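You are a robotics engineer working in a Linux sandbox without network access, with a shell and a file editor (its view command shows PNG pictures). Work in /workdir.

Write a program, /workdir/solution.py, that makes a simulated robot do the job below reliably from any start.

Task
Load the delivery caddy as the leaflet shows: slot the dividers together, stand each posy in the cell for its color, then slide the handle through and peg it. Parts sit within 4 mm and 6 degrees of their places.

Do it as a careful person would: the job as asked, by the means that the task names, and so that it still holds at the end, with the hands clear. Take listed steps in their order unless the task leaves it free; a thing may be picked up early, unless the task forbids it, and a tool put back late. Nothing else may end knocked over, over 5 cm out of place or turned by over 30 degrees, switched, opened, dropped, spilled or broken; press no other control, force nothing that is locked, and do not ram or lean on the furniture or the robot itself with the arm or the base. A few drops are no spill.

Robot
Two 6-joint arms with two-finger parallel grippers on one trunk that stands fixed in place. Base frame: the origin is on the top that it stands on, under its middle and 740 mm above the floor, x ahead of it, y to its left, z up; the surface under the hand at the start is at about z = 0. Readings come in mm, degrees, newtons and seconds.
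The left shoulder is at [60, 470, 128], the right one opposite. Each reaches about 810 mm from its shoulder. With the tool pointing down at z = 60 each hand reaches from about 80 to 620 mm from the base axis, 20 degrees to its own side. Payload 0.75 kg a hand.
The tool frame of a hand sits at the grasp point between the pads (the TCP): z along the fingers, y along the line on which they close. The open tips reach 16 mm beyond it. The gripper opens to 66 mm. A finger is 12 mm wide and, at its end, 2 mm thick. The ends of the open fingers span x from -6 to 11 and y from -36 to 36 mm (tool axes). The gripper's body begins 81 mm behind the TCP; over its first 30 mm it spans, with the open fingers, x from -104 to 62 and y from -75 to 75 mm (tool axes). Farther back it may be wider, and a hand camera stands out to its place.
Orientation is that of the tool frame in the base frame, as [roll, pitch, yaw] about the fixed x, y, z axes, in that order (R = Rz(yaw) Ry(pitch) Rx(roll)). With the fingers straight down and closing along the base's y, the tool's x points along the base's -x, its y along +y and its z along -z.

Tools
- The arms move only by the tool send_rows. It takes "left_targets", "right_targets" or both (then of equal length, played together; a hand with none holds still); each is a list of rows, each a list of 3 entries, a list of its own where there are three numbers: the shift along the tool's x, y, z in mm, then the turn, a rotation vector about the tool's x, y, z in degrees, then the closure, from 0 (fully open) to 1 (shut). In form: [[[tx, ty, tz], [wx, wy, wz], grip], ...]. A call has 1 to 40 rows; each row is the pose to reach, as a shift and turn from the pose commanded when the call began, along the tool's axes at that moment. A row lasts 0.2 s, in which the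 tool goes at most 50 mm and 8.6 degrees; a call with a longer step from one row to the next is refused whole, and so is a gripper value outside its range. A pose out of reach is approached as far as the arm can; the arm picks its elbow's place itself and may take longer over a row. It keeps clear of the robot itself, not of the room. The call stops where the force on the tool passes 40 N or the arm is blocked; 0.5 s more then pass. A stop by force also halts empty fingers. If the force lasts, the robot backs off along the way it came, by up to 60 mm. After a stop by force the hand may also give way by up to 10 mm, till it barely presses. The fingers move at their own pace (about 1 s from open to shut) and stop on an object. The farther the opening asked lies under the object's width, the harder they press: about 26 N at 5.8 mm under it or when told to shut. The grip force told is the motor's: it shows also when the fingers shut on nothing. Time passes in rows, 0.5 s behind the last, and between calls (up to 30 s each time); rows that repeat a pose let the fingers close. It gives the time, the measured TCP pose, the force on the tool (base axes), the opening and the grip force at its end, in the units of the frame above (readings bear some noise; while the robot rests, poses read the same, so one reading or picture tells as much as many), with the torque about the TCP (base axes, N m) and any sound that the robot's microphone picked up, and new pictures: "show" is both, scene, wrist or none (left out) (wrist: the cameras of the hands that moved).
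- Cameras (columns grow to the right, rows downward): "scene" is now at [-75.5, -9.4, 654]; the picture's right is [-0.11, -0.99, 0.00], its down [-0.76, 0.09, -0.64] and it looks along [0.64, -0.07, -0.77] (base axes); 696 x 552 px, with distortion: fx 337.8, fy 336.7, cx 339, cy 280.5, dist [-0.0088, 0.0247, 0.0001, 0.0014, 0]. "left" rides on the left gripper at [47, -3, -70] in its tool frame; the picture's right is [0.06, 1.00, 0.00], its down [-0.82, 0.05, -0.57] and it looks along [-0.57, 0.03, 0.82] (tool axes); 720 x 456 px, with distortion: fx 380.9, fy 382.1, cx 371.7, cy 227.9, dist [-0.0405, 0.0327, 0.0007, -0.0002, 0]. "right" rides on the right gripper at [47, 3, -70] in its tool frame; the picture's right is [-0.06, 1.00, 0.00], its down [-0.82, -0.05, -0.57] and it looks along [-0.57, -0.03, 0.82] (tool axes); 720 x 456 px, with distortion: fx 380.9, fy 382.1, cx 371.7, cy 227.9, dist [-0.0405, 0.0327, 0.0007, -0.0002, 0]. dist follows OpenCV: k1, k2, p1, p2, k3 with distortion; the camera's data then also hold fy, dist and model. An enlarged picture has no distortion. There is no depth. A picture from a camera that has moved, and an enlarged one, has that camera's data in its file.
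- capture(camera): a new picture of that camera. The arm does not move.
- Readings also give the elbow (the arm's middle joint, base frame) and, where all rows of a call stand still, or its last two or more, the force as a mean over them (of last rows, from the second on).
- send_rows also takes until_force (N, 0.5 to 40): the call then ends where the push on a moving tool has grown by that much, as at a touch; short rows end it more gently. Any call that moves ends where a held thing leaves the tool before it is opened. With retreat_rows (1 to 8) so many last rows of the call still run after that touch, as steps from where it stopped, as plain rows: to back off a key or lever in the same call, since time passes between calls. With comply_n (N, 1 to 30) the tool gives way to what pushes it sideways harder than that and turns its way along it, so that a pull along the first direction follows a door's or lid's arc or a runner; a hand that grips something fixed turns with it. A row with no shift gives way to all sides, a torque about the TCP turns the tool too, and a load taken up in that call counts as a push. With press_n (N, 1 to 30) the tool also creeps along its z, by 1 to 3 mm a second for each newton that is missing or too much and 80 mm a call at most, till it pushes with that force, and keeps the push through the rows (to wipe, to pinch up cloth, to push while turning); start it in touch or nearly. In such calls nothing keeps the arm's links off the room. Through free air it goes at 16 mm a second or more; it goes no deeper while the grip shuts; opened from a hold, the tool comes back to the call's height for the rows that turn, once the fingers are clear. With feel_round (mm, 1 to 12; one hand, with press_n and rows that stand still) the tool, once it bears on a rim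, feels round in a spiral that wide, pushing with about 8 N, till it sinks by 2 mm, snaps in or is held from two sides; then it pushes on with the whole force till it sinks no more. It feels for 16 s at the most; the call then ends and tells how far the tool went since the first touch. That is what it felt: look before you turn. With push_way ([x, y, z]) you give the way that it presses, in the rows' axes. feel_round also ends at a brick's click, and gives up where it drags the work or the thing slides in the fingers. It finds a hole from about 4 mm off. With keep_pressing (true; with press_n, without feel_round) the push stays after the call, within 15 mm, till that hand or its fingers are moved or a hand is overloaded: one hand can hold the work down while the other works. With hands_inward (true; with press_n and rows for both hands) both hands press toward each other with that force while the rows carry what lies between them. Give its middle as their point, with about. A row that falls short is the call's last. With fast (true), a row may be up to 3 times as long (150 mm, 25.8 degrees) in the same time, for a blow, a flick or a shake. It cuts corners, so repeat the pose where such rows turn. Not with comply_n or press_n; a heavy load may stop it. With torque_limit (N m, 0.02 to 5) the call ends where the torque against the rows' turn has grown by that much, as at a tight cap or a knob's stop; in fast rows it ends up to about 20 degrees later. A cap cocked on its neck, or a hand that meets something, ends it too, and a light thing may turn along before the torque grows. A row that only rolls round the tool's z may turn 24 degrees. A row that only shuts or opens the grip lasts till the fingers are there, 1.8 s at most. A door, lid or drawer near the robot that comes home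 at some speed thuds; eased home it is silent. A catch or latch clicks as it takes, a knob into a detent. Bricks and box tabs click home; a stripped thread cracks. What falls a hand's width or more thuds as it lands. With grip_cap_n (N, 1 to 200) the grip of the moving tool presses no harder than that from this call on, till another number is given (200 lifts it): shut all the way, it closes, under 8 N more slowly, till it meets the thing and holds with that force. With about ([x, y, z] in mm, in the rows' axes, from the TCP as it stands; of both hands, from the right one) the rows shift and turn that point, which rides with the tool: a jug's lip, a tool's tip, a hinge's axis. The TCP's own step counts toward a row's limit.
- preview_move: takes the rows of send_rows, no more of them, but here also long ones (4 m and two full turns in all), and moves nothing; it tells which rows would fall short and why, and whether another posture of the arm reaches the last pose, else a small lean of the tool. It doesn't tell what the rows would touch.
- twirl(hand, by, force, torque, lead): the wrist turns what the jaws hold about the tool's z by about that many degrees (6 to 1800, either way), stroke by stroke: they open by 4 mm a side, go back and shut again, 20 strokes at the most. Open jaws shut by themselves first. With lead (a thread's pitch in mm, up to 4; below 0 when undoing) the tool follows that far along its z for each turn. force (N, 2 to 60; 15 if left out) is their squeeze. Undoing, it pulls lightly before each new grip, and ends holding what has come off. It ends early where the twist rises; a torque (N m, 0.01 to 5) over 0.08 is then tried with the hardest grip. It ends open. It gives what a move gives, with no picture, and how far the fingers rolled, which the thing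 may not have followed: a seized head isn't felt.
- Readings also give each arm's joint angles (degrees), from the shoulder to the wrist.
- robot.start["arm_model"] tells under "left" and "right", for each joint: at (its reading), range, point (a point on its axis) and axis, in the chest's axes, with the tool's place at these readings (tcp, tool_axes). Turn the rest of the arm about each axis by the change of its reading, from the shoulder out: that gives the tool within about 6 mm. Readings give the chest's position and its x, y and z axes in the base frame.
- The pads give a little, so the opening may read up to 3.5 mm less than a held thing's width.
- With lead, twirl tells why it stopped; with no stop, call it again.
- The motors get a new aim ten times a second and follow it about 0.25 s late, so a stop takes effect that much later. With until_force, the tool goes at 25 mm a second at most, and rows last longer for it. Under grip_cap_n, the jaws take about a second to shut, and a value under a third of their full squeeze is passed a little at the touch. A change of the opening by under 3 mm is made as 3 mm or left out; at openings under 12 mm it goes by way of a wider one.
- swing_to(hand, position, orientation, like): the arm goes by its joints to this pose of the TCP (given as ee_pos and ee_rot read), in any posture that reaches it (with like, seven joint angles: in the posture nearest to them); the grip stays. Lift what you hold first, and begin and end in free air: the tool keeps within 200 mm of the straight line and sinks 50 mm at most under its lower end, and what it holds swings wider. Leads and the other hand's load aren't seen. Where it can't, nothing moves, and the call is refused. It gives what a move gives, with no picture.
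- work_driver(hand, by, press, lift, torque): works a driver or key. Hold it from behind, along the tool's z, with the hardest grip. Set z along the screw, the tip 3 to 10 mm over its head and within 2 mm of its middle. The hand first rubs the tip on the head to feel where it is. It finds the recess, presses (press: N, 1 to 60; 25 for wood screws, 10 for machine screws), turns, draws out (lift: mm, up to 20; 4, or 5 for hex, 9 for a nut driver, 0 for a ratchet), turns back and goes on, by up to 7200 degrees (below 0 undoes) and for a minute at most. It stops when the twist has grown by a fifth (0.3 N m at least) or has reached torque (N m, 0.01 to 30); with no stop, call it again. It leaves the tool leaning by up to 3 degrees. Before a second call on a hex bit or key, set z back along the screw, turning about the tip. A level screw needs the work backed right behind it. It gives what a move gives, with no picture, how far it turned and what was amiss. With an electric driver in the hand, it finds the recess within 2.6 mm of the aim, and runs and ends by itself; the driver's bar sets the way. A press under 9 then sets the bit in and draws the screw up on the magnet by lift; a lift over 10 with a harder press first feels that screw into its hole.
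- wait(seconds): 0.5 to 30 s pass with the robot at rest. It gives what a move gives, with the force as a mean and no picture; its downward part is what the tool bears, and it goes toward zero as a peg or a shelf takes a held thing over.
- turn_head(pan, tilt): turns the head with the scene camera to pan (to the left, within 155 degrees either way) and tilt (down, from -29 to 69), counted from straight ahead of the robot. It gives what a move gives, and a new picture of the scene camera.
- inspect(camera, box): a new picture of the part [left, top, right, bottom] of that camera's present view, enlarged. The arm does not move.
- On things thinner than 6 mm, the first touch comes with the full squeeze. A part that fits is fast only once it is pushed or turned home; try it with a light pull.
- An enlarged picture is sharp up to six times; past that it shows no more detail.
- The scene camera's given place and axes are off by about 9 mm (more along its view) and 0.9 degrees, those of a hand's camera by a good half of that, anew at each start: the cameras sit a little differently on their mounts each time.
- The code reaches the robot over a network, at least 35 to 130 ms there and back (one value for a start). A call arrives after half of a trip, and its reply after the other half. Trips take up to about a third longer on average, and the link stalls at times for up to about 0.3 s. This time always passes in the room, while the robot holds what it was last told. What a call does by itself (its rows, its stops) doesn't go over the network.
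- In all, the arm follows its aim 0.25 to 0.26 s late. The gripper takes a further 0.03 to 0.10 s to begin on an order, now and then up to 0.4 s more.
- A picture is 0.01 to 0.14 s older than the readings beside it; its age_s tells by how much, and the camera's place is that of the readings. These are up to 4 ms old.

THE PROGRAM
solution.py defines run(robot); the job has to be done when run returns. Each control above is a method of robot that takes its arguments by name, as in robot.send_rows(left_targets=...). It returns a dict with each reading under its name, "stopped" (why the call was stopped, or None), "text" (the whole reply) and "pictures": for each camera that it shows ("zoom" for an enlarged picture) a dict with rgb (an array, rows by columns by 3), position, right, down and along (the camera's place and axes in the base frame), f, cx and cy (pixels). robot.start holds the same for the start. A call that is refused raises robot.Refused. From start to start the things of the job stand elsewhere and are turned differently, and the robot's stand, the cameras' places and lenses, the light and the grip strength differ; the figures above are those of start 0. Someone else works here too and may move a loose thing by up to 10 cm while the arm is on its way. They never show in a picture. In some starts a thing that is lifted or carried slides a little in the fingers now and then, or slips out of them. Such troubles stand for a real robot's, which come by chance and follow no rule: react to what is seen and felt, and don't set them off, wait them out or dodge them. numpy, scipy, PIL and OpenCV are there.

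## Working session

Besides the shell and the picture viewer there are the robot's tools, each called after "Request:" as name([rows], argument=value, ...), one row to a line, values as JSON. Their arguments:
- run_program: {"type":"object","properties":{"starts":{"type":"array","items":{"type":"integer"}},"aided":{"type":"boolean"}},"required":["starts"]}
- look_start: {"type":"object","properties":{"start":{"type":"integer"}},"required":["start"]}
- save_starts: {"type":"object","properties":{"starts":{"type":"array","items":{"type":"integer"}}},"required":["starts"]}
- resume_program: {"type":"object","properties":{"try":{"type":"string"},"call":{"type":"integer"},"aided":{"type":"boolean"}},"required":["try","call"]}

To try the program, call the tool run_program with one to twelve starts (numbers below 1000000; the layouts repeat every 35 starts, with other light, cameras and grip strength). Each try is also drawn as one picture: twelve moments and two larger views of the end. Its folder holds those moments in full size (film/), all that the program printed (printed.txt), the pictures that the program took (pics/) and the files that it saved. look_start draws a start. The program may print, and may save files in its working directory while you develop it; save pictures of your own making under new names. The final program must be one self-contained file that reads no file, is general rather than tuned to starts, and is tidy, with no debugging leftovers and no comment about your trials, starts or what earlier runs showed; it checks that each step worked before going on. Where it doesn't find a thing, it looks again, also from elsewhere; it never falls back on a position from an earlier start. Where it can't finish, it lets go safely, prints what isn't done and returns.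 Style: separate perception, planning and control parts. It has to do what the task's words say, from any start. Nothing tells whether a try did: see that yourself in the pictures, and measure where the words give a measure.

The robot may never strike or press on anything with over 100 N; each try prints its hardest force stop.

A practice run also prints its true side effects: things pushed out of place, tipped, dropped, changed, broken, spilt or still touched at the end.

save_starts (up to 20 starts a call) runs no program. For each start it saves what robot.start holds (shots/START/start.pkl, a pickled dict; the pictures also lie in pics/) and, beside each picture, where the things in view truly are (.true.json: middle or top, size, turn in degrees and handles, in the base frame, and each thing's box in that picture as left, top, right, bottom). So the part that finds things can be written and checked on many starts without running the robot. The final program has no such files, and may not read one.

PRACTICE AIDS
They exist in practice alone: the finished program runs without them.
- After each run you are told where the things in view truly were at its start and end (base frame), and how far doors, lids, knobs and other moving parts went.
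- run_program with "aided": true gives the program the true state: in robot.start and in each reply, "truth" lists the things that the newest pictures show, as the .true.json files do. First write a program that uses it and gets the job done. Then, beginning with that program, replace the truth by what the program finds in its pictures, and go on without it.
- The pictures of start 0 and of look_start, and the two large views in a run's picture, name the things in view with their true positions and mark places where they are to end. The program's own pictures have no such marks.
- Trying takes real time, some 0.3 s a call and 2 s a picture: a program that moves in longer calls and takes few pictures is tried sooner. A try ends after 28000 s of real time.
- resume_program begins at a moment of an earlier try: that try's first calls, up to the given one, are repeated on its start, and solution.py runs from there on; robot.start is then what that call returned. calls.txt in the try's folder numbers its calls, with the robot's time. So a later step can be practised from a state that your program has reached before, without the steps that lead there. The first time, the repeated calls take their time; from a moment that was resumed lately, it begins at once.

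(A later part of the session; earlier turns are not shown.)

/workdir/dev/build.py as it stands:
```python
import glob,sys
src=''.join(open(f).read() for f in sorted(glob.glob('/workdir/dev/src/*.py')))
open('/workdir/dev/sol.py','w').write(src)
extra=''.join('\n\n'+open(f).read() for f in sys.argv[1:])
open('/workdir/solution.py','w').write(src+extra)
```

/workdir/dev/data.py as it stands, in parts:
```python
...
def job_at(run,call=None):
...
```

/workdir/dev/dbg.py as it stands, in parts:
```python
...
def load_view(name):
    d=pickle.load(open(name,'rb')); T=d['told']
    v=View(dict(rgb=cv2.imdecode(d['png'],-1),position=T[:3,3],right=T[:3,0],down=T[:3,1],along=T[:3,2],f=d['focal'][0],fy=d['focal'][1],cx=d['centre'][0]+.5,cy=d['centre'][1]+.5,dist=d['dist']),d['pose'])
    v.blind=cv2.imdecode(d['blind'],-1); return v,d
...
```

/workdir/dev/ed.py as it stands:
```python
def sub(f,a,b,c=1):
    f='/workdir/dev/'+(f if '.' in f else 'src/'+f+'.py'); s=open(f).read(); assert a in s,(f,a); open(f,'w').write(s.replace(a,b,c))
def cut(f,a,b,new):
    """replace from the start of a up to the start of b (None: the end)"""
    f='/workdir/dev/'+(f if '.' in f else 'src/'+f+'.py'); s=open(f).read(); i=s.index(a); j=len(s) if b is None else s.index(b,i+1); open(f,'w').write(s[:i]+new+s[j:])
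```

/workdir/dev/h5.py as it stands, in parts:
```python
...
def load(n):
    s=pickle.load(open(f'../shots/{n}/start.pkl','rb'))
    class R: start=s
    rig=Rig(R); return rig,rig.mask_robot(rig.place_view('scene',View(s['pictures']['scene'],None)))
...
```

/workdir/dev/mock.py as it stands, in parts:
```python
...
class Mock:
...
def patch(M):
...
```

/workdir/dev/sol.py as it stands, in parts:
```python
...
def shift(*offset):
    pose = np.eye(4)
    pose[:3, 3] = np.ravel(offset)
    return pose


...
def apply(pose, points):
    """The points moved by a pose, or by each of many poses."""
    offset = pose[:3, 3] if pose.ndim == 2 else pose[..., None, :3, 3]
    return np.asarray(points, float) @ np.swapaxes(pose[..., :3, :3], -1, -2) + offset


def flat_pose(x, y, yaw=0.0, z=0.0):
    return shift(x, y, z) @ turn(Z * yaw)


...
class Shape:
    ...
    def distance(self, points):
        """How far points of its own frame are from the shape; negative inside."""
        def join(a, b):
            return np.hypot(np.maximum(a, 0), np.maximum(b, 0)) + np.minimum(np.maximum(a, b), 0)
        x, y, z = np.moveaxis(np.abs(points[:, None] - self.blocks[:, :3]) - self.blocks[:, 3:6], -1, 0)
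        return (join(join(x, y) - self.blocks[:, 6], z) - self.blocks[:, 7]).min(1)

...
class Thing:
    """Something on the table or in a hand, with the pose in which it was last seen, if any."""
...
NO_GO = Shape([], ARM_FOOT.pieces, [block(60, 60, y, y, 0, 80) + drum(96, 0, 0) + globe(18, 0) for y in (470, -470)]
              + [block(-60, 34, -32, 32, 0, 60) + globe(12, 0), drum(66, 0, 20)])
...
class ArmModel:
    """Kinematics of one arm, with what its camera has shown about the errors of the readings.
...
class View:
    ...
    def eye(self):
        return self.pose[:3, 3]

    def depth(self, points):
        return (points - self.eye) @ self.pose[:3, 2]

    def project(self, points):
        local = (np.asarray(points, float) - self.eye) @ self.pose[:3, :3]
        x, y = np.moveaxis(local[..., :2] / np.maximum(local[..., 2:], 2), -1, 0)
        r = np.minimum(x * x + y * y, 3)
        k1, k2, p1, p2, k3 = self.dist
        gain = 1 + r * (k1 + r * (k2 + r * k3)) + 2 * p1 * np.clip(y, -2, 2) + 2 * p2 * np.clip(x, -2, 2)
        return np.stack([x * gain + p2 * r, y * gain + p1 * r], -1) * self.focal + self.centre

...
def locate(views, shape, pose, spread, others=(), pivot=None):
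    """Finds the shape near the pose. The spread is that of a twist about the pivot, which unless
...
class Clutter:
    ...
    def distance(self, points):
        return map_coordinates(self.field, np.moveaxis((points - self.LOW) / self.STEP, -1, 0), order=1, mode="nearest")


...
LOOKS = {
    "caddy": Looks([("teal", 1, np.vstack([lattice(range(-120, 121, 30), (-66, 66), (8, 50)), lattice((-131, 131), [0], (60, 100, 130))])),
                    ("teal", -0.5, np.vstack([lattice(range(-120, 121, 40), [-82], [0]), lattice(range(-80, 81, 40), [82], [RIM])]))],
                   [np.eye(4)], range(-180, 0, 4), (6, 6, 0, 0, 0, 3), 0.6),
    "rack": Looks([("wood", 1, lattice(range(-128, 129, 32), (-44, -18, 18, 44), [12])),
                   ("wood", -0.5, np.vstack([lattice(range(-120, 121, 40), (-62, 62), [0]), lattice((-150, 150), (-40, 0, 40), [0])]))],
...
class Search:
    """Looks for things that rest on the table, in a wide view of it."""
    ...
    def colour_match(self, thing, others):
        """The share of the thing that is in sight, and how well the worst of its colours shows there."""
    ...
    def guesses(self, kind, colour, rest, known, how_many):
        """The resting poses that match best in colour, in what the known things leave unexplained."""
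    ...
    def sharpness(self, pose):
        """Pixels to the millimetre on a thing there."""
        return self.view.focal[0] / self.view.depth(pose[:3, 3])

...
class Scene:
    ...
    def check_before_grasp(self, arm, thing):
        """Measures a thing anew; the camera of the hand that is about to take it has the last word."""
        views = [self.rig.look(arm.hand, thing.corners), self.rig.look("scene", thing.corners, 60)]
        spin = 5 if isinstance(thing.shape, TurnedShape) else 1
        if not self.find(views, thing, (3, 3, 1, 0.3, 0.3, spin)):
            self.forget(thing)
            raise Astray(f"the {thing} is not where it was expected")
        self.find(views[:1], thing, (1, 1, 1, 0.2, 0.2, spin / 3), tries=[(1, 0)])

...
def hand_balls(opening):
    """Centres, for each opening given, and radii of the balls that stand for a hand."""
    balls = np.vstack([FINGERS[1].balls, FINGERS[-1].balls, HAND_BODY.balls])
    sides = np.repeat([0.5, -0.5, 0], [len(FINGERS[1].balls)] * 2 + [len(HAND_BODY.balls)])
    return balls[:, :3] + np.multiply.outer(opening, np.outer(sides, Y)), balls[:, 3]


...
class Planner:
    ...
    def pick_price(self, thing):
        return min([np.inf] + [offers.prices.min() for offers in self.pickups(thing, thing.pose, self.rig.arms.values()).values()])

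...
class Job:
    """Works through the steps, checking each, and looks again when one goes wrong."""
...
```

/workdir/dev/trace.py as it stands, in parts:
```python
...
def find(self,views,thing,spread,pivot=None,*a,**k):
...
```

```bash
cd /workdir/dev; cat src/c_robot.py; cat src/f_find.py | sed -n 1,135p; ls *.py | tr '\n' ' '
```

```text
# ======================================================================================
# The robot's model
# ======================================================================================
SHOULDER = np.array([60.0, 470.0, 128.0])
UPPER_ARM, FOREARM, HAND = np.array([59.55, 0.0, 300.0]), 300.0, 199.74
FULL_OPENING = 66.0
PAD_X = 2.5                     # the middle of the pads along the tool's x


def finger_shape(side):
    """Its frame is the tool's, shifted by half the opening. Sections: z, x from, x to, y from, y to."""
    sections = np.array([(16, -3, 8, 0, 2), (-42, -24, 23.5, 5.5, 26), (-55, -28, 28, 6.3, 27.5), (-72, -22, 22, 6.5, 27.5)])
    corners = [[(x, side * y, z) for x in (x0, x1) for y in (y0, y1)] for z, x0, x1, y0, y1 in sections]
    balls, blocks = [], []
    for z in (15, 11, 6, 0, -8, -17, -27, -38, -49, -60):
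        x0, x1, y0, y1 = (np.interp(-z, -sections[:, 0], column) for column in sections.T[1:])
        radius = (y1 - y0) / 2
        balls += [(x, side * (y0 + radius), z, radius) for x in np.linspace(x0 + 0.7 * radius, x1 - 0.7 * radius, 3)]
        blocks.append(block(x0, x1, side * y0, side * y1, z - 11, z + 1))
    return Shape([], [np.array(a + b) for a, b in zip(corners, corners[1:])], blocks, balls)


def hand_shape():
    rail, camera, housing = (-23, 27, -75, 75, -104, -73), (20, 62, -11, 11, -94, -70), (-106, -56, -22, 22, -135, -90)
    neck, wrist = (-58, 20, -19, 19, -135, -100), (-28, 28, -28, 28, -215, -135)
    bracket = (-39, -20, -19, 19, -104, -79)
    balls = (fill(rail, 12, 26) + fill(camera, 12, 20) + fill(housing, 15, 22) + fill(bracket, 13, 20)
             + fill(neck, 22, 36) + fill(wrist, 33, 30))
    return boxy_shape([rail, camera, housing, neck, wrist, bracket], balls)


FINGERS = {side: finger_shape(side) for side in (1, -1)}
HAND_BODY = hand_shape()
FOREARM_BODY = boxy_shape([(-26, 26, -50, 50, -25, 70), (-22, 22, -22, 22, 0, 230), (-30, 30, -32, 32, 200, 320)],
                          fill((0, 0, 0, 0, 60, 330), 38, 45))
UPPER_ARM_BODY = boxy_shape([(-22, 22, -50, 50, -25, 80), (-16, 16, -24, 24, 0, 300), (-22, 80, -48, 48, 250, 325)])
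ARM_FOOT = Shape([], [np.vstack([circle(82, z, 16) for z in (0, 90)])], [drum(108, 0, 4), drum(80, 0, 90), drum(60, 0, 260)])
CAMERA_POLE = Shape([], [np.vstack([circle(56, 0), circle(56, 12)]), cuboid(-150, 34, -32, 32, 0, 60)],
                    [drum(54, 0, 12), block(-60, 34, -32, 32, 0, 60), block(-200, 22, -24, 24, 0, 700)])
# Round its feet the robot refuses to put a hand, going by its own readings.
NO_GO = Shape([], ARM_FOOT.pieces, [block(60, 60, y, y, 0, 80) + drum(96, 0, 0) + globe(18, 0) for y in (470, -470)]
              + [block(-60, 34, -32, 32, 0, 60) + globe(12, 0), drum(66, 0, 20)])


def rotations(axis, degrees):
    c, s = np.cos(np.radians(degrees)), np.sin(np.radians(degrees))
    i, j = (axis + 1) % 3, (axis + 2) % 3
    r = np.zeros(np.shape(degrees) + (4, 4)) + np.eye(4)
    r[..., i, i], r[..., j, j], r[..., i, j], r[..., j, i] = c, c, -s, s
    return r


def pointing(yaw=0.0, lean=0.0):
    """Fingers down with the hand's camera looking toward yaw; a lean swings the tips that way."""
    return rotations(2, yaw) @ rotations(1, -np.asarray(lean)) @ np.diag([-1.0, 1, -1, 1])


def hand_parts(tool, opening):
    fingers = [Thing("finger", tool @ shift(0, side * opening / 2, 0), shape=FINGERS[side]) for side in FINGERS]
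    return fingers + [Thing("hand", tool, shape=HAND_BODY)]


class ArmModel:
    """Kinematics of one arm, with what its camera has shown about the errors of the readings.
    Joint angles and poses may come singly or in arrays."""

    SPREAD = np.array([1, 0.5, 0.5, 2.5, 2.5, 1.5, 4, 4, 9, 1, 1, 1, 18, 14, 6, 0.6, 0.6, 1.2])

    def __init__(self, hand, camera_in_tool):
        self.side = 1 if hand == "left" else -1
        self.shoulder = SHOULDER * (1, self.side, 1)
        self.parked = shift(self.shoulder + (150, 0, 180)) @ pointing()
        self.nominal_camera = camera_in_tool
        self.set_errors(np.zeros(18))

    def set_errors(self, errors):
        """Six joint offsets, then the twists of the camera's mount and of the arm's base."""
        self.errors = errors
        self.camera = self.nominal_camera @ twist(errors[6:12])
        self.base = shift(300, 0, 0) @ twist(errors[12:]) @ shift(-300, 0, 0)

    def chain(self, q):
        """Poses of the upper arm, the forearm and the tool as the robot itself reckons them."""
        q = np.moveaxis(np.asarray(q, float), -1, 0)
        upper = shift(self.shoulder) @ rotations(2, -self.side * q[0]) @ rotations(1, q[1])
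        fore = upper @ shift(UPPER_ARM) @ rotations(1, q[2])
        wrist = rotations(2, -self.side * q[3]) @ rotations(1, q[4]) @ rotations(2, -self.side * q[5])
        return upper, fore, fore @ shift(FOREARM * Z) @ wrist @ shift(HAND * Z)

    def solve(self, tool):
        """Joint angles for tool poses as the robot reckons them; NaN where out of reach."""
        w = tool[..., :3, 3] - tool[..., :3, 2] * HAND - self.shoulder
        upper, crank = norm(UPPER_ARM), np.arctan2(UPPER_ARM[0], UPPER_ARM[2])
        cosine = ((w ** 2).sum(-1) - upper ** 2 - FOREARM ** 2) / (2 * upper * FOREARM)
        bend = np.where(np.abs(cosine) <= 1, np.arccos(np.clip(cosine, -1, 1)), np.nan)
        waist = np.degrees(np.arctan2(w[..., 1], w[..., 0]))
        lift = np.degrees(np.arctan2(norm(w[..., :2], axis=-1), w[..., 2]) - crank
                          - np.arctan2(FOREARM * np.sin(bend), upper + FOREARM * cosine))
        bend = np.degrees(bend + crank)
        m = np.swapaxes(rotations(2, waist) @ rotations(1, lift + bend), -1, -2) @ tool
        roll, spin = np.arctan2(m[..., 1, 2], m[..., 0, 2]), np.arctan2(m[..., 2, 1], -m[..., 2, 0])
        pitch = np.arccos(np.clip(m[..., 2, 2], -1, 1))
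        return np.stack([-self.side * waist, lift, bend, *np.degrees([-self.side * roll, pitch, -self.side * spin])], -1)

    def tool(self, q):
        """Where the tool truly is at these joint readings."""
        return self.base @ self.chain(q + self.errors[:6])[2]

    def joints(self, pose):
        """The joint readings at which the tool truly is at the pose."""
        return self.solve(inv(self.base) @ pose) - self.errors[:6]

    def joints_of_picture(self, told_camera):
        return self.solve(told_camera @ inv(self.nominal_camera))

    def parts(self, q, opening):
        """Fingers, hand, forearm and upper arm, each as a thing."""
        upper, fore, tool = (self.base @ link for link in self.chain(q + self.errors[:6]))
        return hand_parts(tool, opening) + [Thing("forearm", fore, shape=FOREARM_BODY),
                                            Thing("upper arm", upper, shape=UPPER_ARM_BODY)]

    def foot(self):
        return Thing("foot", self.base @ shift(self.shoulder * [1, 1, 0]), shape=ARM_FOOT)

    def friction(self, q):
        """Middle and half width of the band of (command - reading) in which each joint rests."""
        _, fore, tool = self.chain(q)
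        out = rotations(2, -self.side * np.asarray(q)[..., 0])[..., :3, 0]
        masses = fore[..., :3, 3], (tool @ [0, 0, -HAND, 1])[..., :3], (tool @ [0, 0, 95 - HAND, 1])[..., :3]
        e, w, g = (((p - self.shoulder) * out).sum(-1) / 100 for p in masses)
        shoulder_load, elbow_load = 0.87 * e + 0.48 * w + 0.74 * g, 0.48 * (w - e) + 0.74 * (g - e)
        middle, half = np.zeros(np.shape(q)), np.ones(np.shape(q)) * [0.17, 0.48, 0.17, 0.16, 0.21, 0.12]
        middle[..., 1], middle[..., 2] = -0.2 - 0.16 * shoulder_load, -0.125 * elbow_load
        half[..., 1] += 0.097 * np.abs(shoulder_load)
        half[..., 2] += 0.092 * np.abs(elbow_load)
        return middle, half


# ======================================================================================
# Perception: finding the parts of the kit by their colours and their edges
# ======================================================================================
TINTS = {"teal": (-0.35, -0.24), "wood": (0.15, 0.18), "card": (0.06, 0.11), "red": (0.64, -0.02),
         "white": (-0.085, -0.095), "pink": (0.52, -0.38), "purple": (0.15, -0.67), "yellow": (0.2, 0.98)}

Looks = namedtuple("Looks", "marks rests yaws spread quality")


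def lattice(xs, ys, zs):
    return np.array(list(itertools.product(xs, ys, zs)), float)


def divider_looks(half):
    return Looks([("card", 1, lattice(np.linspace(8 - half, half - 8, 8), [0], (6, 22, 38)))],
                 [np.eye(4), shift(0, 22, 2) @ turn(90 * X)], range(0, 360, 6), (5, 5, 1, 1, 1, 3), 0.68)


# Marks are (colour, weight, points); None stands for the thing's own colour, and points with a
# negative weight lie outside it. Rests are the ways it can lie on the table, the usual one first.
LOOKS = {
    "caddy": Looks([("teal", 1, np.vstack([lattice(range(-120, 121, 30), (-66, 66), (8, 50)), lattice((-131, 131), [0], (60, 100, 130))])),
                    ("teal", -0.5, np.vstack([lattice(range(-120, 121, 40), [-82], [0]), lattice(range(-80, 81, 40), [82], [RIM])]))],
                   [np.eye(4)], range(-180, 0, 4), (6, 6, 0, 0, 0, 3), 0.6),
    "rack": Looks([("wood", 1, lattice(range(-128, 129, 32), (-44, -18, 18, 44), [12])),
                   ("wood", -0.5, np.vstack([lattice(range(-120, 121, 40), (-62, 62), [0]), lattice((-150, 150), (-40, 0, 40), [0])]))],
                  [np.eye(4)], range(0, 360, 4), (7, 7, 1, 0.2, 0.2, 2.5), 0.66),
    "posy": Looks([("white", 0.5, np.vstack([circle(19, 6, 6), circle(17, 36, 6)])), (None, 0.5, circle(11, 107, 8)),
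                   ("white", -0.25, circle(38, 10, 12)), (None, -0.25, circle(32, 118, 12))],
                  [np.eye(4), shift(-40, 0, 26) @ turn(90 * Y)], range(0, 360, 10), (4, 4, 1, 0.3, 0.3, 5), 0.68),
    "bar": Looks([("wood", 1, lattice(range(-160, 161, 16), [0], [0])),
                  ("wood", -0.7, np.vstack([lattice(range(-150, 151, 50), (-28, 28), [0]), lattice((-186, 186), [0], [0])]))],
                 [shift(9 * Z), shift(9 * Z) @ turn(90 * X)], range(0, 180, 2), (6, 6, 1, 0.2, 0.2, 1.5), 0.8),
    "peg block": Looks([("card", 1, lattice(range(-38, 39, 19), (-11, 11), (8, 30))),
                        ("card", -0.6, np.vstack([lattice((-30, 0, 30), (-30, 30), (0, 34)), lattice((-58, 58), [0], (0, 34))]))],
                       [np.eye(4)], range(0, 180, 10), (4, 4, 1, 0.2, 0.2, 5), 0.72),
    "peg": Looks([("red", 1, np.vstack([circle(4.5, 4, 4), circle(4.5, 16, 4), lattice([0], [0], (-4, -10, -16, -21))])),
                  ("red", -0.5, np.vstack([circle(9, -14, 4), lattice([0], [0], (29, -33))]))],
                 [shift(8 * Z) @ turn(90 * Y), shift(20 * Z) @ turn(180 * Y)], range(0, 360, 12), (2.5, 2.5, 1, 1, 1, 7), 0.56),
    "long divider": divider_looks(125), "short divider": divider_looks(61),
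}


class Search:
    """Looks for things that rest on the table, in a wide view of it."""

    STEP, PAD = 3.0, 66
    GRID = np.stack(np.meshgrid(np.arange(-90, 760, STEP), np.arange(-620, 720, STEP), [0], indexing="ij"), -1)[:, :, 0]

    def __init__(self, view):
        self.view, self.likeness = view, {}
        tint, light = (image[..., 1:] for image in tints(view))
        for name, usual in TINTS.items():       # a thing may catch any part of the table's local light
            off = tint - np.float32(usual)
            missed = np.clip(-(off * light).sum(2) / ((light ** 2).sum(2) + 1e-6), 0, 1)[..., None]
            self.likeness[name] = np.exp(-(norm(off + missed * light, axis=2) / (0.35 * norm(usual) + 0.025)) ** 4)

    def colour_match(self, thing, others):
        """The share of the thing that is in sight, and how well the worst of its colours shows there."""
        shares, matches = [], []
        for colour, weight, points in LOOKS[thing.kind].marks:
            if weight > 0:
                points = apply(thing.pose, points)
                shown = self.view.shows(points, others)
                likeness = self.view.at(self.likeness[colour or thing.colour], self.view.project(points[shown]))
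                shares.append(shown.mean())
                matches.append(likeness.sum() / (len(likeness) + 0.5))
        return min(shares), min(matches)

    def outline_match(self, shape, rest, places):
        """How well the picture's edges follow a round shape that stands at each of the places."""
        eye = apply(inv(rest), (450, 0, 600))
        points, tangents = shape.edges_from(eye)
        facing = np.flatnonzero(~shape.hides(points, eye))[::3]
        poses = rotations(2, heading((self.view.eye - places).T)) @ rest
        pixels, ahead = (self.view.project(apply(poses, p[facing]) + places[:, None]) for p in (points, points + tangents))
        return self.view.edge_support(pixels, (ahead - pixels)[..., ::-1] * [-1, 1], 5.0).mean(1)

    def guesses(self, kind, colour, rest, known, how_many):
        """The resting poses that match best in colour, in what the known things leave unexplained."""
        looks, view, hidden, layers = LOOKS[kind], self.view, self.view.blind.copy(), {}
        hidden[[0, -1]] = hidden[:, [0, -1]] = 1
        for thing in known:
            for piece in thing.shape.pieces:
                view.cover(apply(thing.pose, piece), 1, hidden)

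        def layer(name, level):
            if (name, level) not in layers:
                seen = view.at(np.where(hidden, 0.3, self.likeness[name]), view.project(self.GRID + level * Z))
                layers[name, level] = np.pad(seen.astype(np.float32), self.PAD)
            return layers[name, level]

        round_here = isinstance(SHAPES[kind], TurnedShape) and abs(rest[2, 2]) > 0.9
        yaws = [0] if round_here else looks.yaws
        scores = np.zeros((len(yaws), *self.GRID.shape[:2]), np.float32)
        for score, yaw in zip(scores, yaws):
            for name, weight, points in looks.marks:
                for i, j, k in np.rint(apply(flat_pose(0, 0, yaw) @ rest, points) / self.STEP).astype(int):
                    seen = layer(name or colour, k * self.STEP)[self.PAD + i:, self.PAD + j:]
                    score += weight / len(points) * seen[:score.shape[0], :score.shape[1]]
        if round_here:
            hopeful = scores[0] > 0.3
            scores[0, hopeful] += 1.5 * (self.outline_match(SHAPES[kind], rest, self.GRID[hopeful]) - 0.3)
        for _ in range(how_many):
            n, i, j = np.unravel_index(scores.argmax(), scores.shape)
            if scores[n, i, j] < 0.38:
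                return
            yield shift(self.GRID[i, j]) @ flat_pose(0, 0, yaws[n]) @ rest
            alike = np.cos(np.radians(np.subtract(yaws, yaws[n]))) > 0.7
            scores[alike, max(0, i - 5):i + 6, max(0, j - 5):j + 6] = 0

    def sharpness(self, pose):
        """Pixels to the millimetre on a thing there."""
        return self.view.focal[0] / self.view.depth(pose[:3, 3])

    def resolves(self, pose):
        return self.sharpness(pose) > 0.74

    def finds(self, kind, shape, colours, rests, known):
        """Things of the kind that rest in one of these ways and are not known yet, each with a rating."""
        looks = LOOKS[kind]
        for colour, (rank, rest) in itertools.product(colours, enumerate(rests)):
            for pose in filter(self.resolves, self.guesses(kind, colour, rest, known, 24 if colour == "white" else 10)):
                fit = locate([self.view], shape, pose, looks.spread, known)
                thing = Thing(kind, fit.pose, colour)
                match = self.colour_match(thing, known)[1]
                if fit.merit > looks.quality and fit.share > 0.4 and match > 0.35:
                    yield fit.merit + 0.2 * match - 0.07 * rank + 0.15 * np.log(self.sharpness(pose)), thing
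_e.py _t.py build.py c1.py c2.py c3.py c4.py c5.py data.py dbg.py e1.py e2.py e3.py e4.py e5.py ed.py ev.py f1.py f2.py f3.py f4.py f5.py fin.py g1.py g2.py h1.py h2.py h3.py h4.py h5.py h6.py h7.py inj1.py inj2.py inj3.py kin.py mock.py mont.py mv.py old_sol.py p0.py p1.py p2.py p3.py p4.py p5.py p6.py p7.py p8.py p9.py q1.py q2.py q3.py q4.py q5.py q6.py q7.py qs.py r1.py r2.py r3.py r4.py s1.py sol.py summ.py t1.py t2.py t3.py tr.py trace.py v1_clean.py vis.py x2.py x3.py x4.py xlib.py 
```

```bash
cd /workdir/dev; cat mock.py; cat q7.py | head -40; python3 - <<'EOF'
import pickle
T=pickle.load(open('/workdir/runs/029_start425/truths.pkl','rb')); last=None
for k,t,tr,ee in T:
    if 527<=k<=549:
        print(k,t,[(x['centre'],x['yaw']) for x in tr if 'peg' in x['name']],ee[0])
EOF
sed -n 527,548p ../runs/029_start425/calls.txt | tr '\n' ';'
```

```text
"""perception-free mock: tests planning and logic"""
from data import *
import solution as S
class Mock:
    Refused=RuntimeError
    def __init__(s,n,seed=0,trouble=0):
        st=pickle.load(open(f'/workdir/shots/{n}/start.pkl','rb')); s.start=st; s.r={k:v for k,v in st.items() if k!='pictures'}; s.r['text']=''
        (_,s.v,T),=shots([n]); s.v.pose=camera_from_caddy(s.v,T[0],[6,6,12,1,1,1]).pose; s.T=T; s.rng=np.random.default_rng(seed); s.trouble=trouble
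        s.cmd={}; s.rows=0; s.log=[]; s.true={}; s.grip={}
    def setq(s,h):
        a=s.job.rig.arms[h]; qc=a.model.solve(s.cmd[h]); assert not np.isnan(qc).any(),'unreachable'
        m,hf=a.model.friction(qc); q=np.clip(np.delete(s.r[h+'_joint angles'],2),qc-m-hf,qc-m+hf); P=a.model.chain(q)[2]
        s.r=dict(s.r); s.r[h+'_ee_pos']=P[:3,3]; s.r[h+'_ee_rot']=Rotation.from_matrix(P[:3,:3]).as_euler('xyz',degrees=True); s.r[h+'_joint angles']=np.insert(q,2,0)
        if h in s.grip: s.true[s.grip[h][0]]=P@s.grip[h][1]
        return P
    def swing_to(s,hand,position,orientation,like):
        P=shift(position); P[:3,:3]=Rotation.from_euler('xyz',orientation,degrees=True).as_matrix(); s.cmd[hand]=P; s.setq(hand); s.r['stopped']=None; return s.r
    def turn_head(s,pan,tilt): return dict(s.r,pictures=s.start['pictures'])
    def drop(s,t,near,rest,spread):
        for i in range(2000):
            P=flat_pose(*(near[:2]+s.rng.normal(size=2)*(spread+i*.3)),s.rng.uniform(0,360))@rest
            oth=[Thing(o.kind,p) for o,p in s.true.items() if o is not t]+s.job.rig.fixtures(); c=apply(P,t.shape.balls[:,:3])
            if clearance(c,t.shape.balls[:,3],oth)>8 and (s.job.scene.clutter.distance(c)-t.shape.balls[:,3]).min()>5: s.true[t]=P; return
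    def send_rows(s,left_targets=None,right_targets=None,**k):
        h='left' if left_targets else 'right'; c0=s.cmd[h]; s.r['stopped']=None
        for t,w,g in left_targets or right_targets:
            s.cmd[h]=c0@twist(np.r_[t,w]); P=s.setq(h); s.rows+=1
            if g<1: s.grip.pop(h,None); s.r[h+'_opening']=66*(1-g)
            elif h not in s.grip:
                o0=s.r[h+'_opening']; s.r[h+'_opening']=0; line=apply(P,[(PAD_X,y,z) for y in np.arange(-int(o0/2)-.5,o0/2) for z in (10,15)])
                for th,p in s.true.items():
                    n=(th.shape.distance(apply(inv(p),line))<0).reshape(-1,2).any(1).sum()
                    if n and th.kind in GRIPS: s.grip[h]=(th,inv(P)@p); s.r[h+'_opening']=n-(th.kind=='posy')*2
            elif s.trouble and len(left_targets or right_targets)>8 and s.rng.random()<s.trouble:
                th=s.grip.pop(h)[0]; s.drop(th,P[:3,3],LOOKS[th.kind].rests[-1 if th.kind!='peg' else 0],30); s.r[h+'_opening']=0; s.r['stopped']='left'; s.log.append(f'[drop {th}]'); break
        return s.r
def patch(M):
    def update(sc,view=None,anew=False):
        if not M.true:
            T=list(M.T)
            for t in sc.kit:
                o=next((o for o in T if str(o)==str(t)),None)
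                if o: T.remove(o); M.true[t]=o.pose
        for t,p in M.true.items():
            if t.carrier is None and t not in sc.rig.held(): sc.move(t,p)
    def survey(sc):
        update(sc)
        if not sc.surveyed: sc.clutter.carve(M.v,sc.things); sc.surveyed=True
    def find(sc,views,t,*a,**k):
        if norm(M.true[t][:3,3]-t.position)>15: return False
        sc.move(t,M.true[t]); return True
    Scene.update,Scene.survey,Scene.find=update,survey,find; Scene.glance=lambda *a:None; Scene.caddy_views=lambda *a:[]
    Rig.look=Rig.panorama=lambda *a,**k:None
    def cal(job,arm):
        ps=job.planner.viewpoints(arm,job.scene.caddy.position+50*Z,(240,400))
        for q in ps[:3]: job.travel(arm,q)
        job.stand_by(arm)
    Job.calibrate=cal
_i=Job.__init__
def init(j,r): _i(j,r); r.job=j
Job.__init__=init
for name,tag in (('pick',lambda t,a,*r:a.hand[0].upper()),('lay',lambda *a:'_'),('hand_over',lambda *a:'h'),('insert',lambda *a:' ')):
    def mk(f,tag):
        def g(j,*a): j.rig.robot.log.append(tag(*a)); return f(j,*a)
        return g
    setattr(Job,name,mk(getattr(Job,name),tag))
_route=Planner.route
def route(pl,arm,goal):
    t0=time.time()
    try:
        r=_route(pl,arm,goal)
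        if time.time()-t0>2: pl.rig.robot.log.append(f'({time.time()-t0:.0f}s)')
        return r
    except Setback:
        ends=np.array([arm.q,goal]); ob=pl.obstacles(but=arm.held)+pl.rig.other(arm).parts(); op=max(arm.opening,66*(1-arm.closure))
        print('ROUTE',arm.held,ends.round(0),arm.model.tool(ends)[:,:3,3].round(0),pl.gaps(arm,ends,op,ob,arm.held).round(0),sep='\n')
        leg=pl.leg(arm,*ends); print(len(leg),np.isnan(leg).any(),pl.gaps(arm,np.nan_to_num(leg),op,ob,arm.held)[::max(1,len(leg)//12)].round(0).T); raise
Planner.route=route
if __name__=='__main__':
    tr=float(sys.argv[1])
    for n in map(int,sys.argv[2:]):
        M=Mock(n%35,n,tr); patch(M); t0=time.time(); S.print=lambda *a:M.log.append('<'+' '.join(map(str,a))[:90]+'>')
        try: S.run(M)
        except Exception: M.log.append(traceback.format_exc()[-700:])
        print(n,''.join(M.log),M.rows,f'{time.time()-t0:.0f}s',flush=True)
from data import *
import collections
out=pickle.load(open(sorted(glob.glob('/workdir/runs/*/prev.pkl'))[-1],'rb')); print(collections.Counter((g,w[:45]) for g,P,w,sh,k in out))
D=[(g,P) for g,P,w,sh,k in out if 'body' in w and k]; B=np.array([d[1] for d in D]); M={h:ArmModel(h,np.eye(4)) for h in HANDS}
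c,r=hand_balls(33.); F=np.array([M[h].chain(M[h].solve(P))[1] for h,P in D]); C=np.concatenate([apply(B,c),apply(F,FOREARM_BODY.balls[:,:3])],1); r=np.r_[r,FOREARM_BODY.balls[:,3]]
d=CAMERA_POLE.distance(C.reshape(-1,3)).reshape(len(B),-1)-r; k=d.argmin(1); g=d.min(1); p=C[np.arange(len(B)),k]; print(np.nanpercentile(g,[0,5,25,50,75,95,100]))
for lo,hi in ((0,60),(60,120),(120,200),(200,600)):
    for a0,a1 in ((0,30),(30,60),(60,150)):
        az=abs(heading(p.T)); s=(p[:,2]>lo)&(p[:,2]<=hi)&(az>a0)&(az<=a1)
        if s.any(): print(lo,a0,s.sum(),np.percentile(g[s],[5,50,95]).round())
527 None [([176.0, 402.0, 8.0], 7.0), ([151.0, 352.0, 8.0], 98.0)] [314.9, 314.3, 218.6]
528 737.0 [([176.0, 402.0, 8.0], 7.0), ([151.0, 352.0, 8.0], 98.0)] [315.4, 314.0, 220.6]
529 744.5 [([176.0, 402.0, 8.0], 7.0), ([151.0, 352.0, 8.0], 98.0)] [187.1, 361.1, 71.9]
530 None [([176.0, 402.0, 8.0], 7.0), ([151.0, 352.0, 8.0], 98.0), ([221.0, 441.0, 17.0], -78.0)] [187.1, 361.1, 71.9]
531 None [([176.0, 402.0, 8.0], 7.0), ([151.0, 352.0, 8.0], 98.0), ([221.0, 441.0, 17.0], -78.0)] [187.1, 361.1, 71.9]
532 None [([176.0, 402.0, 8.0], 7.0), ([151.0, 352.0, 8.0], 98.0)] [187.1, 361.1, 71.9]
533 747.6 [([176.0, 402.0, 8.0], 7.0), ([151.0, 352.0, 8.0], 98.0)] [184.4, 369.9, 50.2]
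534 750.4 [([176.0, 402.0, 8.0], 7.0), ([151.0, 352.0, 8.0], 98.0)] [182.1, 379.5, 23.8]
535 751.6 [([176.0, 402.0, 8.0], 7.0), ([151.0, 352.0, 8.0], 98.0)] [182.0, 379.8, 23.6]
536 752.7 [([176.0, 402.0, 8.0], 7.0), ([151.0, 352.0, 8.0], 98.0)] [182.0, 379.9, 23.6]
537 756.3 [([176.0, 402.0, 8.0], 7.0), ([151.0, 352.0, 8.0], 98.0)] [186.1, 362.7, 74.4]
538 None [([176.0, 402.0, 8.0], 7.0), ([151.0, 352.0, 8.0], 98.0)] [186.1, 362.7, 74.4]
539 None [([176.0, 402.0, 8.0], 7.0), ([151.0, 352.0, 8.0], 98.0)] [186.1, 362.7, 74.4]
540 None [([176.0, 402.0, 8.0], 7.0), ([151.0, 352.0, 8.0], 98.0)] [186.1, 362.7, 74.4]
541 None [([176.0, 402.0, 8.0], 7.0), ([151.0, 352.0, 8.0], 98.0)] [186.1, 362.7, 74.4]
542 None [([176.0, 402.0, 8.0], 7.0), ([151.0, 352.0, 8.0], 98.0)] [186.1, 362.7, 74.4]
543 None [([176.0, 402.0, 8.0], 7.0), ([151.0, 352.0, 8.0], 98.0)] [186.1, 362.7, 74.4]
544 None [([176.0, 402.0, 8.0], 7.0), ([151.0, 352.0, 8.0], 98.0)] [186.1, 362.7, 74.4]
545 None [([176.0, 402.0, 8.0], 7.0), ([151.0, 352.0, 8.0], 98.0)] [186.1, 362.7, 74.4]
546 761.4 [([176.0, 402.0, 8.0], 7.0), ([151.0, 352.0, 8.0], 98.0)] [186.3, 361.8, 75.5]
547 768.8 [([176.0, 402.0, 8.0], 7.0), ([109.0, 318.0, 8.0], 101.0)] [186.9, 354.1, 67.8]
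548 None [([176.0, 402.0, 8.0], 7.0), ([109.0, 318.0, 8.0], 101.0)] [186.9, 354.1, 67.8]
549 None [([176.0, 402.0, 8.0], 7.0), ([109.0, 318.0, 8.0], 101.0)] [186.9, 354.1, 67.8]
527 733.5 s inspect;528 737.0 s send_rows;529 744.5 s send_rows;530 744.6 s inspect;531 744.7 s inspect;532 745.2 s capture;533 747.6 s send_rows;534 750.4 s send_rows;535 751.6 s wait;536 752.7 s send_rows;537 756.3 s send_rows;538 756.5 s capture;539 756.6 s capture;540 756.7 s inspect;541 756.9 s inspect;542 757.0 s inspect;543 757.2 s inspect;544 757.3 s inspect;545 757.5 s inspect;546 761.4 s swing_to;547 768.8 s send_rows;548 769.0 s inspect;
```

```bash
cd /workdir/dev; cat data.py | head -40; cat > u1.py <<'EOF'
from mock import *
M=Mock(5); patch(M); job=Job(M); sc=job.scene; pl=job.planner
sc.clutter.field[:]=100
peg=Thing('peg'); posy=Thing('posy',colour='pink')
for az in (-90,-45,0):
  print('az',az,' rel yaw 0..330 (0: head outward)')
  for r in (125,140,150,160,170,180,200,230):
    x,y=60+r*np.cos(np.radians(az)),470+r*np.sin(np.radians(az)); row=[]
    for yaw in range(0,360,30):
        peg.pose=flat_pose(x,y,az+yaw)@LOOKS['peg'].rests[0]; row.append(pl.pick_price(peg))
    posy.pose=flat_pose(x,y,0)
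    print(r,np.array(row).round(1),round(pl.pick_price(posy),1))
print('pole')
for az in (0,60,90):
  for r in (70,80,90,100,120):
    x,y=r*np.cos(np.radians(az)),r*np.sin(np.radians(az)); row=[]
    for yaw in range(0,360,30):
        peg.pose=flat_pose(x,y,az+yaw)@LOOKS['peg'].rests[0]; row.append(pl.pick_price(peg))
    posy.pose=flat_pose(x,y,0)
    print(az,r,np.array(row).round(1),round(pl.pick_price(posy),1))
EOF
python3 u1.py
```

```text
import sys; sys.path.insert(0,'/workdir')
from solution import *
import glob,json,os
def things_of(tr):
    cols=iter(FRONT_ROW+BACK_ROW)
    T=[Thing(KIND[t['name']],truth_pose(t),next(cols) if t['name']=='table posy' else None) for t in tr]
    return T+[Thing('rack',T[1].pose@shift(0,-36,-6))]
from PIL import Image
def pic(f):
    d=json.load(open(f.replace('.png','.json'))); d['rgb']=np.array(Image.open(f).convert('RGB')); return d
def job_at(run,call=None):
    S,field=pickle.load(open(f'/workdir/runs/{run}/states.pkl','rb')); d=S[min(S) if call is None else max(k for k in S if k<=call)]
    class R: start=pickle.load(open(f'/workdir/shots/{int(run.split("start")[1])%35}/start.pkl','rb'))
    job=Job(R); sc=job.scene
    for t,(p,s,c) in zip(sc.kit,d['kit']): t.pose,t.seat,t.carrier=p,s,None if c is None else sc.kit[c]
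    job.placed={k:sc.kit[i] for k,i in d['placed'].items()}; job.rig.scene_mount=d['mount']; sc.clutter.field=field.astype(float); sc.surveyed=True
    for a,e in zip(job.arms,d['arms']):
        e=dict(e); a.model.nominal_camera=e.pop('cam'); a.model.set_errors(e.pop('errors')); h=e.pop('held'); a.held=None if h is None else sc.kit[h]; a.__dict__.update(e)
        r=job.rig.readings; r[a.hand+'_ee_pos']=a.command[:3,3]; r[a.hand+'_ee_rot']=Rotation.from_matrix(a.command[:3,:3]).as_euler('xyz',degrees=True); r[a.hand+'_joint angles']=np.insert(a.model.solve(a.command),2,0)
    return job
def panos(pat='*'):
    for f in sorted(glob.glob(f'/workdir/runs/{pat}/pano.pkl')):
        v,d=load_view(f); n=int(f.split('start')[1].split('/')[0])
        tr=json.load(open(f'/workdir/shots/{n%35}/pics/000_scene.true.json'))['things']
        yield n,v,things_of(tr)
def shots(ns=range(35)):
    for n in ns:
        s=pickle.load(open(f'/workdir/shots/{n}/start.pkl','rb'))
        class R: start=s
        rig=Rig(R); v=rig.mask_robot(rig.place_view('scene',View(s['pictures']['scene'],None)))
        yield n,v,things_of(json.load(open(f'/workdir/shots/{n}/pics/000_scene.true.json'))['things'])
az -90  rel yaw 0..330 (0: head outward)
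125 [ 0.   0.3 11.8  4.3  inf  inf  inf  inf  inf  4.3 12.2  0.3] 3.7
140 [0.  0.  0.1 4.  4.3 1.9 0.4 1.9 4.3 4.  0.5 0. ] 1.8
150 [0.  0.  0.  2.6 0.7 0.3 0.2 0.3 0.5 2.6 0.2 0. ] 1.6
160 [0.  0.  0.  1.8 0.4 0.2 0.2 0.2 0.3 1.9 0.2 0. ] 0.8
170 [0.  0.  0.  1.5 0.3 0.2 0.2 0.2 0.2 1.6 0.1 0. ] 0.5
180 [0.  0.  0.  0.4 0.3 0.2 0.2 0.2 0.2 1.4 0.1 0. ] 0.4
200 [0.  0.  0.  0.1 0.2 0.2 0.2 0.2 0.2 0.3 0.  0. ] 0.2
230 [0.  0.  0.  0.  0.  0.2 0.2 0.2 0.  0.  0.  0. ] 0.0
az -45  rel yaw 0..330 (0: head outward)
125 [ 0.   0.3 11.8  4.3  inf  inf  inf  inf  inf  4.3 11.8  0.3] 12.3
140 [0.  0.  0.1 4.  4.3 1.9 0.4 1.9 4.3 4.  0.1 0. ] 1.8
150 [0.  0.  0.  2.6 0.5 0.3 0.2 0.3 0.5 2.6 0.  0. ] 1.6
160 [0.  0.  0.  1.8 0.3 0.2 0.2 0.2 0.3 1.8 0.  0. ] 0.8
170 [0.  0.  0.  1.5 0.2 0.2 0.2 0.2 0.2 1.5 0.  0. ] 0.5
180 [0.  0.  0.  0.4 0.2 0.2 0.2 0.2 0.2 0.4 0.  0. ] 0.4
200 [0.  0.  0.  0.1 0.2 0.2 0.2 0.2 0.2 0.1 0.  0. ] 0.2
230 [0.  0.  0.  0.  0.  0.2 0.2 0.2 0.  0.  0.  0. ] 0.0
az 0  rel yaw 0..330 (0: head outward)
125 [ 0.   0.3 11.8  4.3  inf  inf  inf  inf  inf  4.3 11.8  0.3] 3.7
140 [0.  0.  0.1 4.  4.3 1.9 0.4 1.9 4.3 4.  0.1 0. ] 1.8
150 [0.  0.  0.  2.6 0.5 0.3 0.2 0.3 0.5 2.6 0.  0. ] 1.6
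160 [0.  0.  0.  1.8 0.3 0.2 0.2 0.2 0.3 1.8 0.  0. ] 0.8
170 [0.  0.  0.  1.5 0.2 0.2 0.2 0.2 0.2 1.5 0.  0. ] 0.5
180 [0.  0.  0.  0.4 0.2 0.2 0.2 0.2 0.2 0.4 0.  0. ] 0.4
200 [0.  0.  0.  0.1 0.2 0.2 0.2 0.2 0.2 0.1 0.  0. ] 0.2
230 [0.  0.  0.  0.  0.  0.2 0.2 0.2 0.  0.  0.  0. ] 0.0
pole
0 70 [0.2 2.4 inf 5.1 inf inf inf inf inf 5.1 inf 2.4] 0.0
0 80 [ 0.   0.1  1.5  4.   inf  inf 13.8  inf  inf  4.   1.5  0.1] 0.0
0 90 [0.  0.  0.1 2.2 4.3 3.3 0.3 3.3 4.3 2.2 0.1 0. ] 0.0
0 100 [0.  0.  0.  1.  0.2 0.1 0.  0.1 0.2 1.  0.  0. ] 0.0
0 120 [0. 0. 0. 0. 0. 0. 0. 0. 0. 0. 0. 0.] 0.0
60 70 [0.2 4.7 inf 5.2 inf inf inf inf inf 5.2 inf 2.4] 0.2
60 80 [ 0.   1.7  1.6  4.1  inf  inf 13.8  inf  inf  4.1  1.5  0.1] 0.0
60 90 [0.  0.6 0.1 2.  4.8 3.3 0.5 5.7 4.4 1.8 0.1 0. ] 0.0
60 100 [0.  0.4 0.  0.1 0.2 0.1 0.2 0.5 0.3 0.1 0.  0. ] 0.0
60 120 [0.  0.2 0.  0.  0.  0.  0.  0.  0.  0.  0.  0. ] 0.0
90 70 [1.8 2.6 inf 7.  inf inf inf inf inf 7.  inf 2.8] 0.3
90 80 [ 1.3  0.1  2.1  5.9  inf  inf 15.7  inf  inf  5.8  1.5  0.2] 0.1
90 90 [0.3 0.  0.2 2.2 4.4 4.  2.1 3.5 4.6 1.8 0.1 0.1] 0.0
90 100 [0.3 0.  0.  0.5 0.2 0.5 1.8 0.2 0.5 0.1 0.  0.1] 0.0
90 120 [0.2 0.  0.  0.  0.  0.  0.1 0.  0.  0.  0.  0.1] 0.0
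```

```bash
cd /workdir/dev; cat > _e.py <<'EOF'
from ed import *
sub('f_scene','''        spin = 5 if isinstance(thing.shape, TurnedShape) else 1
        if not self.find(views, thing, (3, 3, 1, 0.3, 0.3, spin)):
''','''        spin, expected = 5 if isinstance(thing.shape, TurnedShape) else 1, thing.position
        if not self.find(views, thing, (3, 3, 1, 0.3, 0.3, spin)) or norm(thing.position - expected) > 15:
''')
EOF
python3 _e.py; python3 build.py dbg.py trace.py; cd ..; grep -n "update\|Setback\|RECOVER\|^==\|yellow posy" runs/029_start52/out.txt | sed -n 1,60p | cut -c1-170; python3 - <<'EOF'
import pickle
for s,name in ((52,'posy'),(64,'peg'),(49,'peg')):
    T=pickle.load(open(f'/workdir/runs/029_start{s}/truths.pkl','rb')); last=None
    for k,t,tr,ee in T:
        if len(tr)==16:
            cur=[x['centre'] for x in tr if name in x['name']]
            if last:
                for a,b in zip(last,cur):
                    if abs(a[0]-b[0])+abs(a[1]-b[1])>6 and abs(a[2]-b[2])<1.5 and b[2]<65: print(s,k,a,b,ee)
            last=cur
EOF
```

```text
1:   update 1 lost ['yellow posy'] moved []
4:== the long divider t 127.0 real 276 call 59
20:== the right short divider t 160.7 real 368 call 91
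42:== the middle short divider t 210.0 real 471 call 136
61:== the left short divider t 256.1 real 549 call 176
79:== the yellow posy of the back row t 297.0 real 606 call 211
80:  plan yellow posy [ 255. -196.   -0.] 0.1 Pick right lean 45 at 1 (0.2s) call 211
81:   find yellow posy q0.90 n217 d [ 0.2  0.   0.3 -0.1 -0.   0. ]  o 23
82:   find yellow posy q0.90 n82 d [-0.   0.4 -0.2 -0.  -0.   0. ]  o 24
84:  plan yellow posy [ 255. -197.   48.] 0.1 Insert right  (0.0s) call 220
85:   find yellow posy q0.78 n165 d [-0.4  0.5  0.2 -0.   0.1  0. ]  o 25
88:   find yellow posy q0.88 n103 d [ 0.   0.4 -0.2 -0.2 -0.   0.1]  o 26
91:   find yellow posy q0.97 n206 d [0.3 0.7 1.  0.  0.1 0. ]  o 27
92:   seat the yellow posy of the back row True [-0.7  0.3 -0. ] mid [-0.6  0.4 -0. ] tilt 0.1
93:== the pink posy of the back row t 337.6 real 667 call 245
108:== the purple posy of the back row t 374.0 real 728 call 273
123:== the white posy of the back row t 416.4 real 794 call 307
137:== the pink posy of the front row t 449.6 real 852 call 335
151:== the white posy of the front row t 493.3 real 900 call 364
165:== the yellow posy of the front row t 537.4 real 945 call 393
166:   update 2 lost ['yellow posy'] moved []
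167:   update 3 lost ['yellow posy'] moved []
168:   update 4 lost ['yellow posy'] moved []
169:   update 5 lost ['yellow posy'] moved []
170:   update 6 lost ['yellow posy'] moved []
171:   update 7 lost ['yellow posy'] moved []
172:   update 8 lost ['yellow posy'] moved []
173:   update 9 lost ['yellow posy'] moved []
174:   update 10 lost ['yellow posy'] moved []
175:   update 11 lost ['yellow posy'] moved []
176:   update 12 lost ['yellow posy'] moved []
177:Setback: a part is nowhere to be seen.
178:   RECOVER False call 430
179:   update 15 lost [] moved [('yellow posy', [128.0, -252.0, -0.0])]
180:== the yellow posy of the front row t 655.5 real 1100 call 438
181:  plan yellow posy [ 128. -252.   -0.] 2.2 Pick left lean 45 at -1 (0.2s) call 438
182:   find yellow posy q0.82 n141 d [ 0.3  0.   0.2 -0.   0.  -0. ]  o 52
183:   find yellow posy q0.85 n71 d [ 0.1 -0.2 -0.1  0.  -0.   0. ]  o 53
185:  plan yellow posy [ 127. -252.   46.] 0.9 Insert left  (0.0s) call 451
186:   find yellow posy q0.83 n151 d [ 1.7  0.6  1.8 -0.4  0.3  0.2]  o 54
189:   find yellow posy q0.89 n106 d [ 0.2 -0.1  0.8  0.   0.1 -0. ]  o 55
192:   find yellow posy q0.94 n218 d [-0.5 -0.3  0.9  0.1 -0.1 -0. ]  o 56
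193:   seat the yellow posy of the front row True [ 0.2 -0.5 -0.1] mid [ 0.4 -0.6 -0.1] tilt 0.1
194:== the purple posy of the front row t 710.9 real 1156 call 475
208:   find yellow posy q0.97 n121 d [ 0.   0.1  0.   0.1 -0.  -0. ]  o 62
209:   seat the yellow posy of the back row True [-0.8  0.3  0. ] mid [-0.6  0.3  0. ] tilt 0.1
220:   find yellow posy q0.97 n224 d [-0.1 -0.1  0.1 -0.1  0.  -0. ]  o 68
221:   seat the yellow posy of the front row True [ 0.4 -0.7 -0. ] mid [ 0.4 -0.7 -0. ] tilt 0.1
224:== the handle t 767.8 real 1240 call 510
246:== the left peg t 817.0 real 1308 call 552
263:== the right peg t 853.6 real 1357 call 579
64 520 [116.0, 42.0, 8.0] [98.0, -9.0, 8.0] [[235.0, 381.0, 309.6], [111.9, 59.0, 50.8]]
64 521 [98.0, -9.0, 8.0] [79.0, -34.0, 8.0] [[234.9, 380.9, 309.7], [112.0, 60.9, 18.1]]
49 502 [172.0, -4.0, 8.0] [69.0, -21.0, 8.0] [[258.4, 411.9, 303.4], [168.6, 24.3, 73.2]]
```

```bash
cd /workdir/dev; cat > u2.py <<'EOF'
from data import *
m=ArmModel('left',np.eye(4))
for p,r in (([182.1,379.5,23.8],[178.9,-20.4,93.8]),([134.0,325.7,17.8],[179.8,-18.5,-172.9])):
    P=shift(p); P[:3,:3]=Rotation.from_euler('xyz',r,degrees=True).as_matrix()
    c,rad=hand_balls(29.); C=apply(P,c); d=NO_GO.distance(C)-rad; i=np.argsort(d)[:3]; print(d[i],c[i].round(0).tolist(),C[i].round(0).tolist(), norm(C[i][:,:2]-(60,470),axis=1))
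EOF
python3 u2.py; grep -h "TEXT.*out of reach" ../runs/02*/out.txt | sed 's/.*_ee_pos: \(\[[^]]*\]\).*_ee_rot: \(\[[^]]*\]\).*/\1 \2/' | head -20
```

```text
[4.51 5.73 7.17] [[19.0, -31.0, -49.0], [16.0, -29.0, -38.0], [19.0, -31.0, -60.0]] [[150.0, 378.0, 76.0], [152.0, 379.0, 64.0], [150.0, 374.0, 86.0]] [128.95 129.35 131.23]
[-1.24  5.07  6.5 ] [[15.0, 63.0, -85.0], [15.0, 63.0, -92.0], [-11.0, 63.0, -85.0]] [[139.0, 390.0, 103.0], [141.0, 390.0, 110.0], [163.0, 393.0, 95.0]] [112.76 114.14 129.22]
[182.1, 379.5, 23.8] [178.9, -20.4, 93.8]
[134.0, 325.7, 17.8] [179.8, -18.5, -172.9]
```

```bash
cd /workdir/dev; cat > u3.py <<'EOF'
from data import *
job=job_at('029_start52',430); sc=job.scene
P=flat_pose(128,-252,0); ims=[]
for n in ['pano']+[f'view{i}' for i in range(2,16)]:
    v,d=load_view(f'/workdir/runs/029_start52/{n}.pkl'); t=Thing('posy',P,'yellow'); s=Search(v)
    px=v.project(P[:3,3]+60*Z)
    if v.depth(P[:3,3])<0 or (px<0).any() or (px>v.size).any(): print(n,'out'); continue
    fit=locate([v],t.shape,P,LOOKS['posy'].spread,sc.things)
    g=[p[:2,3].round().tolist() for p in s.guesses('posy','yellow',np.eye(4),sc.things,10)]
    print(n,'sharp',round(s.sharpness(P),2),'merit',round(fit.merit,2),'q',round(fit.quality,2),'share',round(fit.share,2),'col',np.round(s.colour_match(t,sc.things),2),g[:4])
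    r=int(110*s.sharpness(P)); im=np.pad(v.rgb,((r,r),(r,r),(0,0)))[int(px[1]):int(px[1])+2*r,int(px[0]):int(px[0])+2*r]; ims.append(cv2.resize(im,(300,300)))
while len(ims)%4: ims.append(ims[0]*0)
cv2.imwrite('m.png',np.vstack([np.hstack(ims[i:i+4]) for i in range(0,len(ims),4)])[...,::-1])
EOF
python3 u3.py
```

```text
pano sharp 1.38 merit 0.76 q 0.82 share 1.0 col [1.   0.86] [[129.0, -254.0], [258.0, -197.0], [237.0, -368.0], [420.0, -350.0]]
view2 sharp 1.38 merit 0.75 q 0.81 share 1.0 col [1.   0.85] [[129.0, -254.0], [138.0, -272.0], [522.0, 154.0], [579.0, -185.0]]
view3 out
view4 out
view5 out
view6 out
view7 sharp 1.01 merit 0.89 q 1.0 share 1.0 col [1.   0.16] [[123.0, -251.0]]
view8 out
view9 out
view10 sharp 0.88 merit 0.0 q 0.0 share 0.0 col [0. 0.] [[546.0, -86.0], [546.0, -113.0], [546.0, 10.0], [564.0, 61.0]]
view11 out
view12 out
view13 out
view14 out
view15 sharp 1.38 merit 0.77 q 0.83 share 1.0 col [1.   0.85] [[129.0, -254.0], [483.0, -143.0], [510.0, -152.0], [687.0, -95.0]]
```

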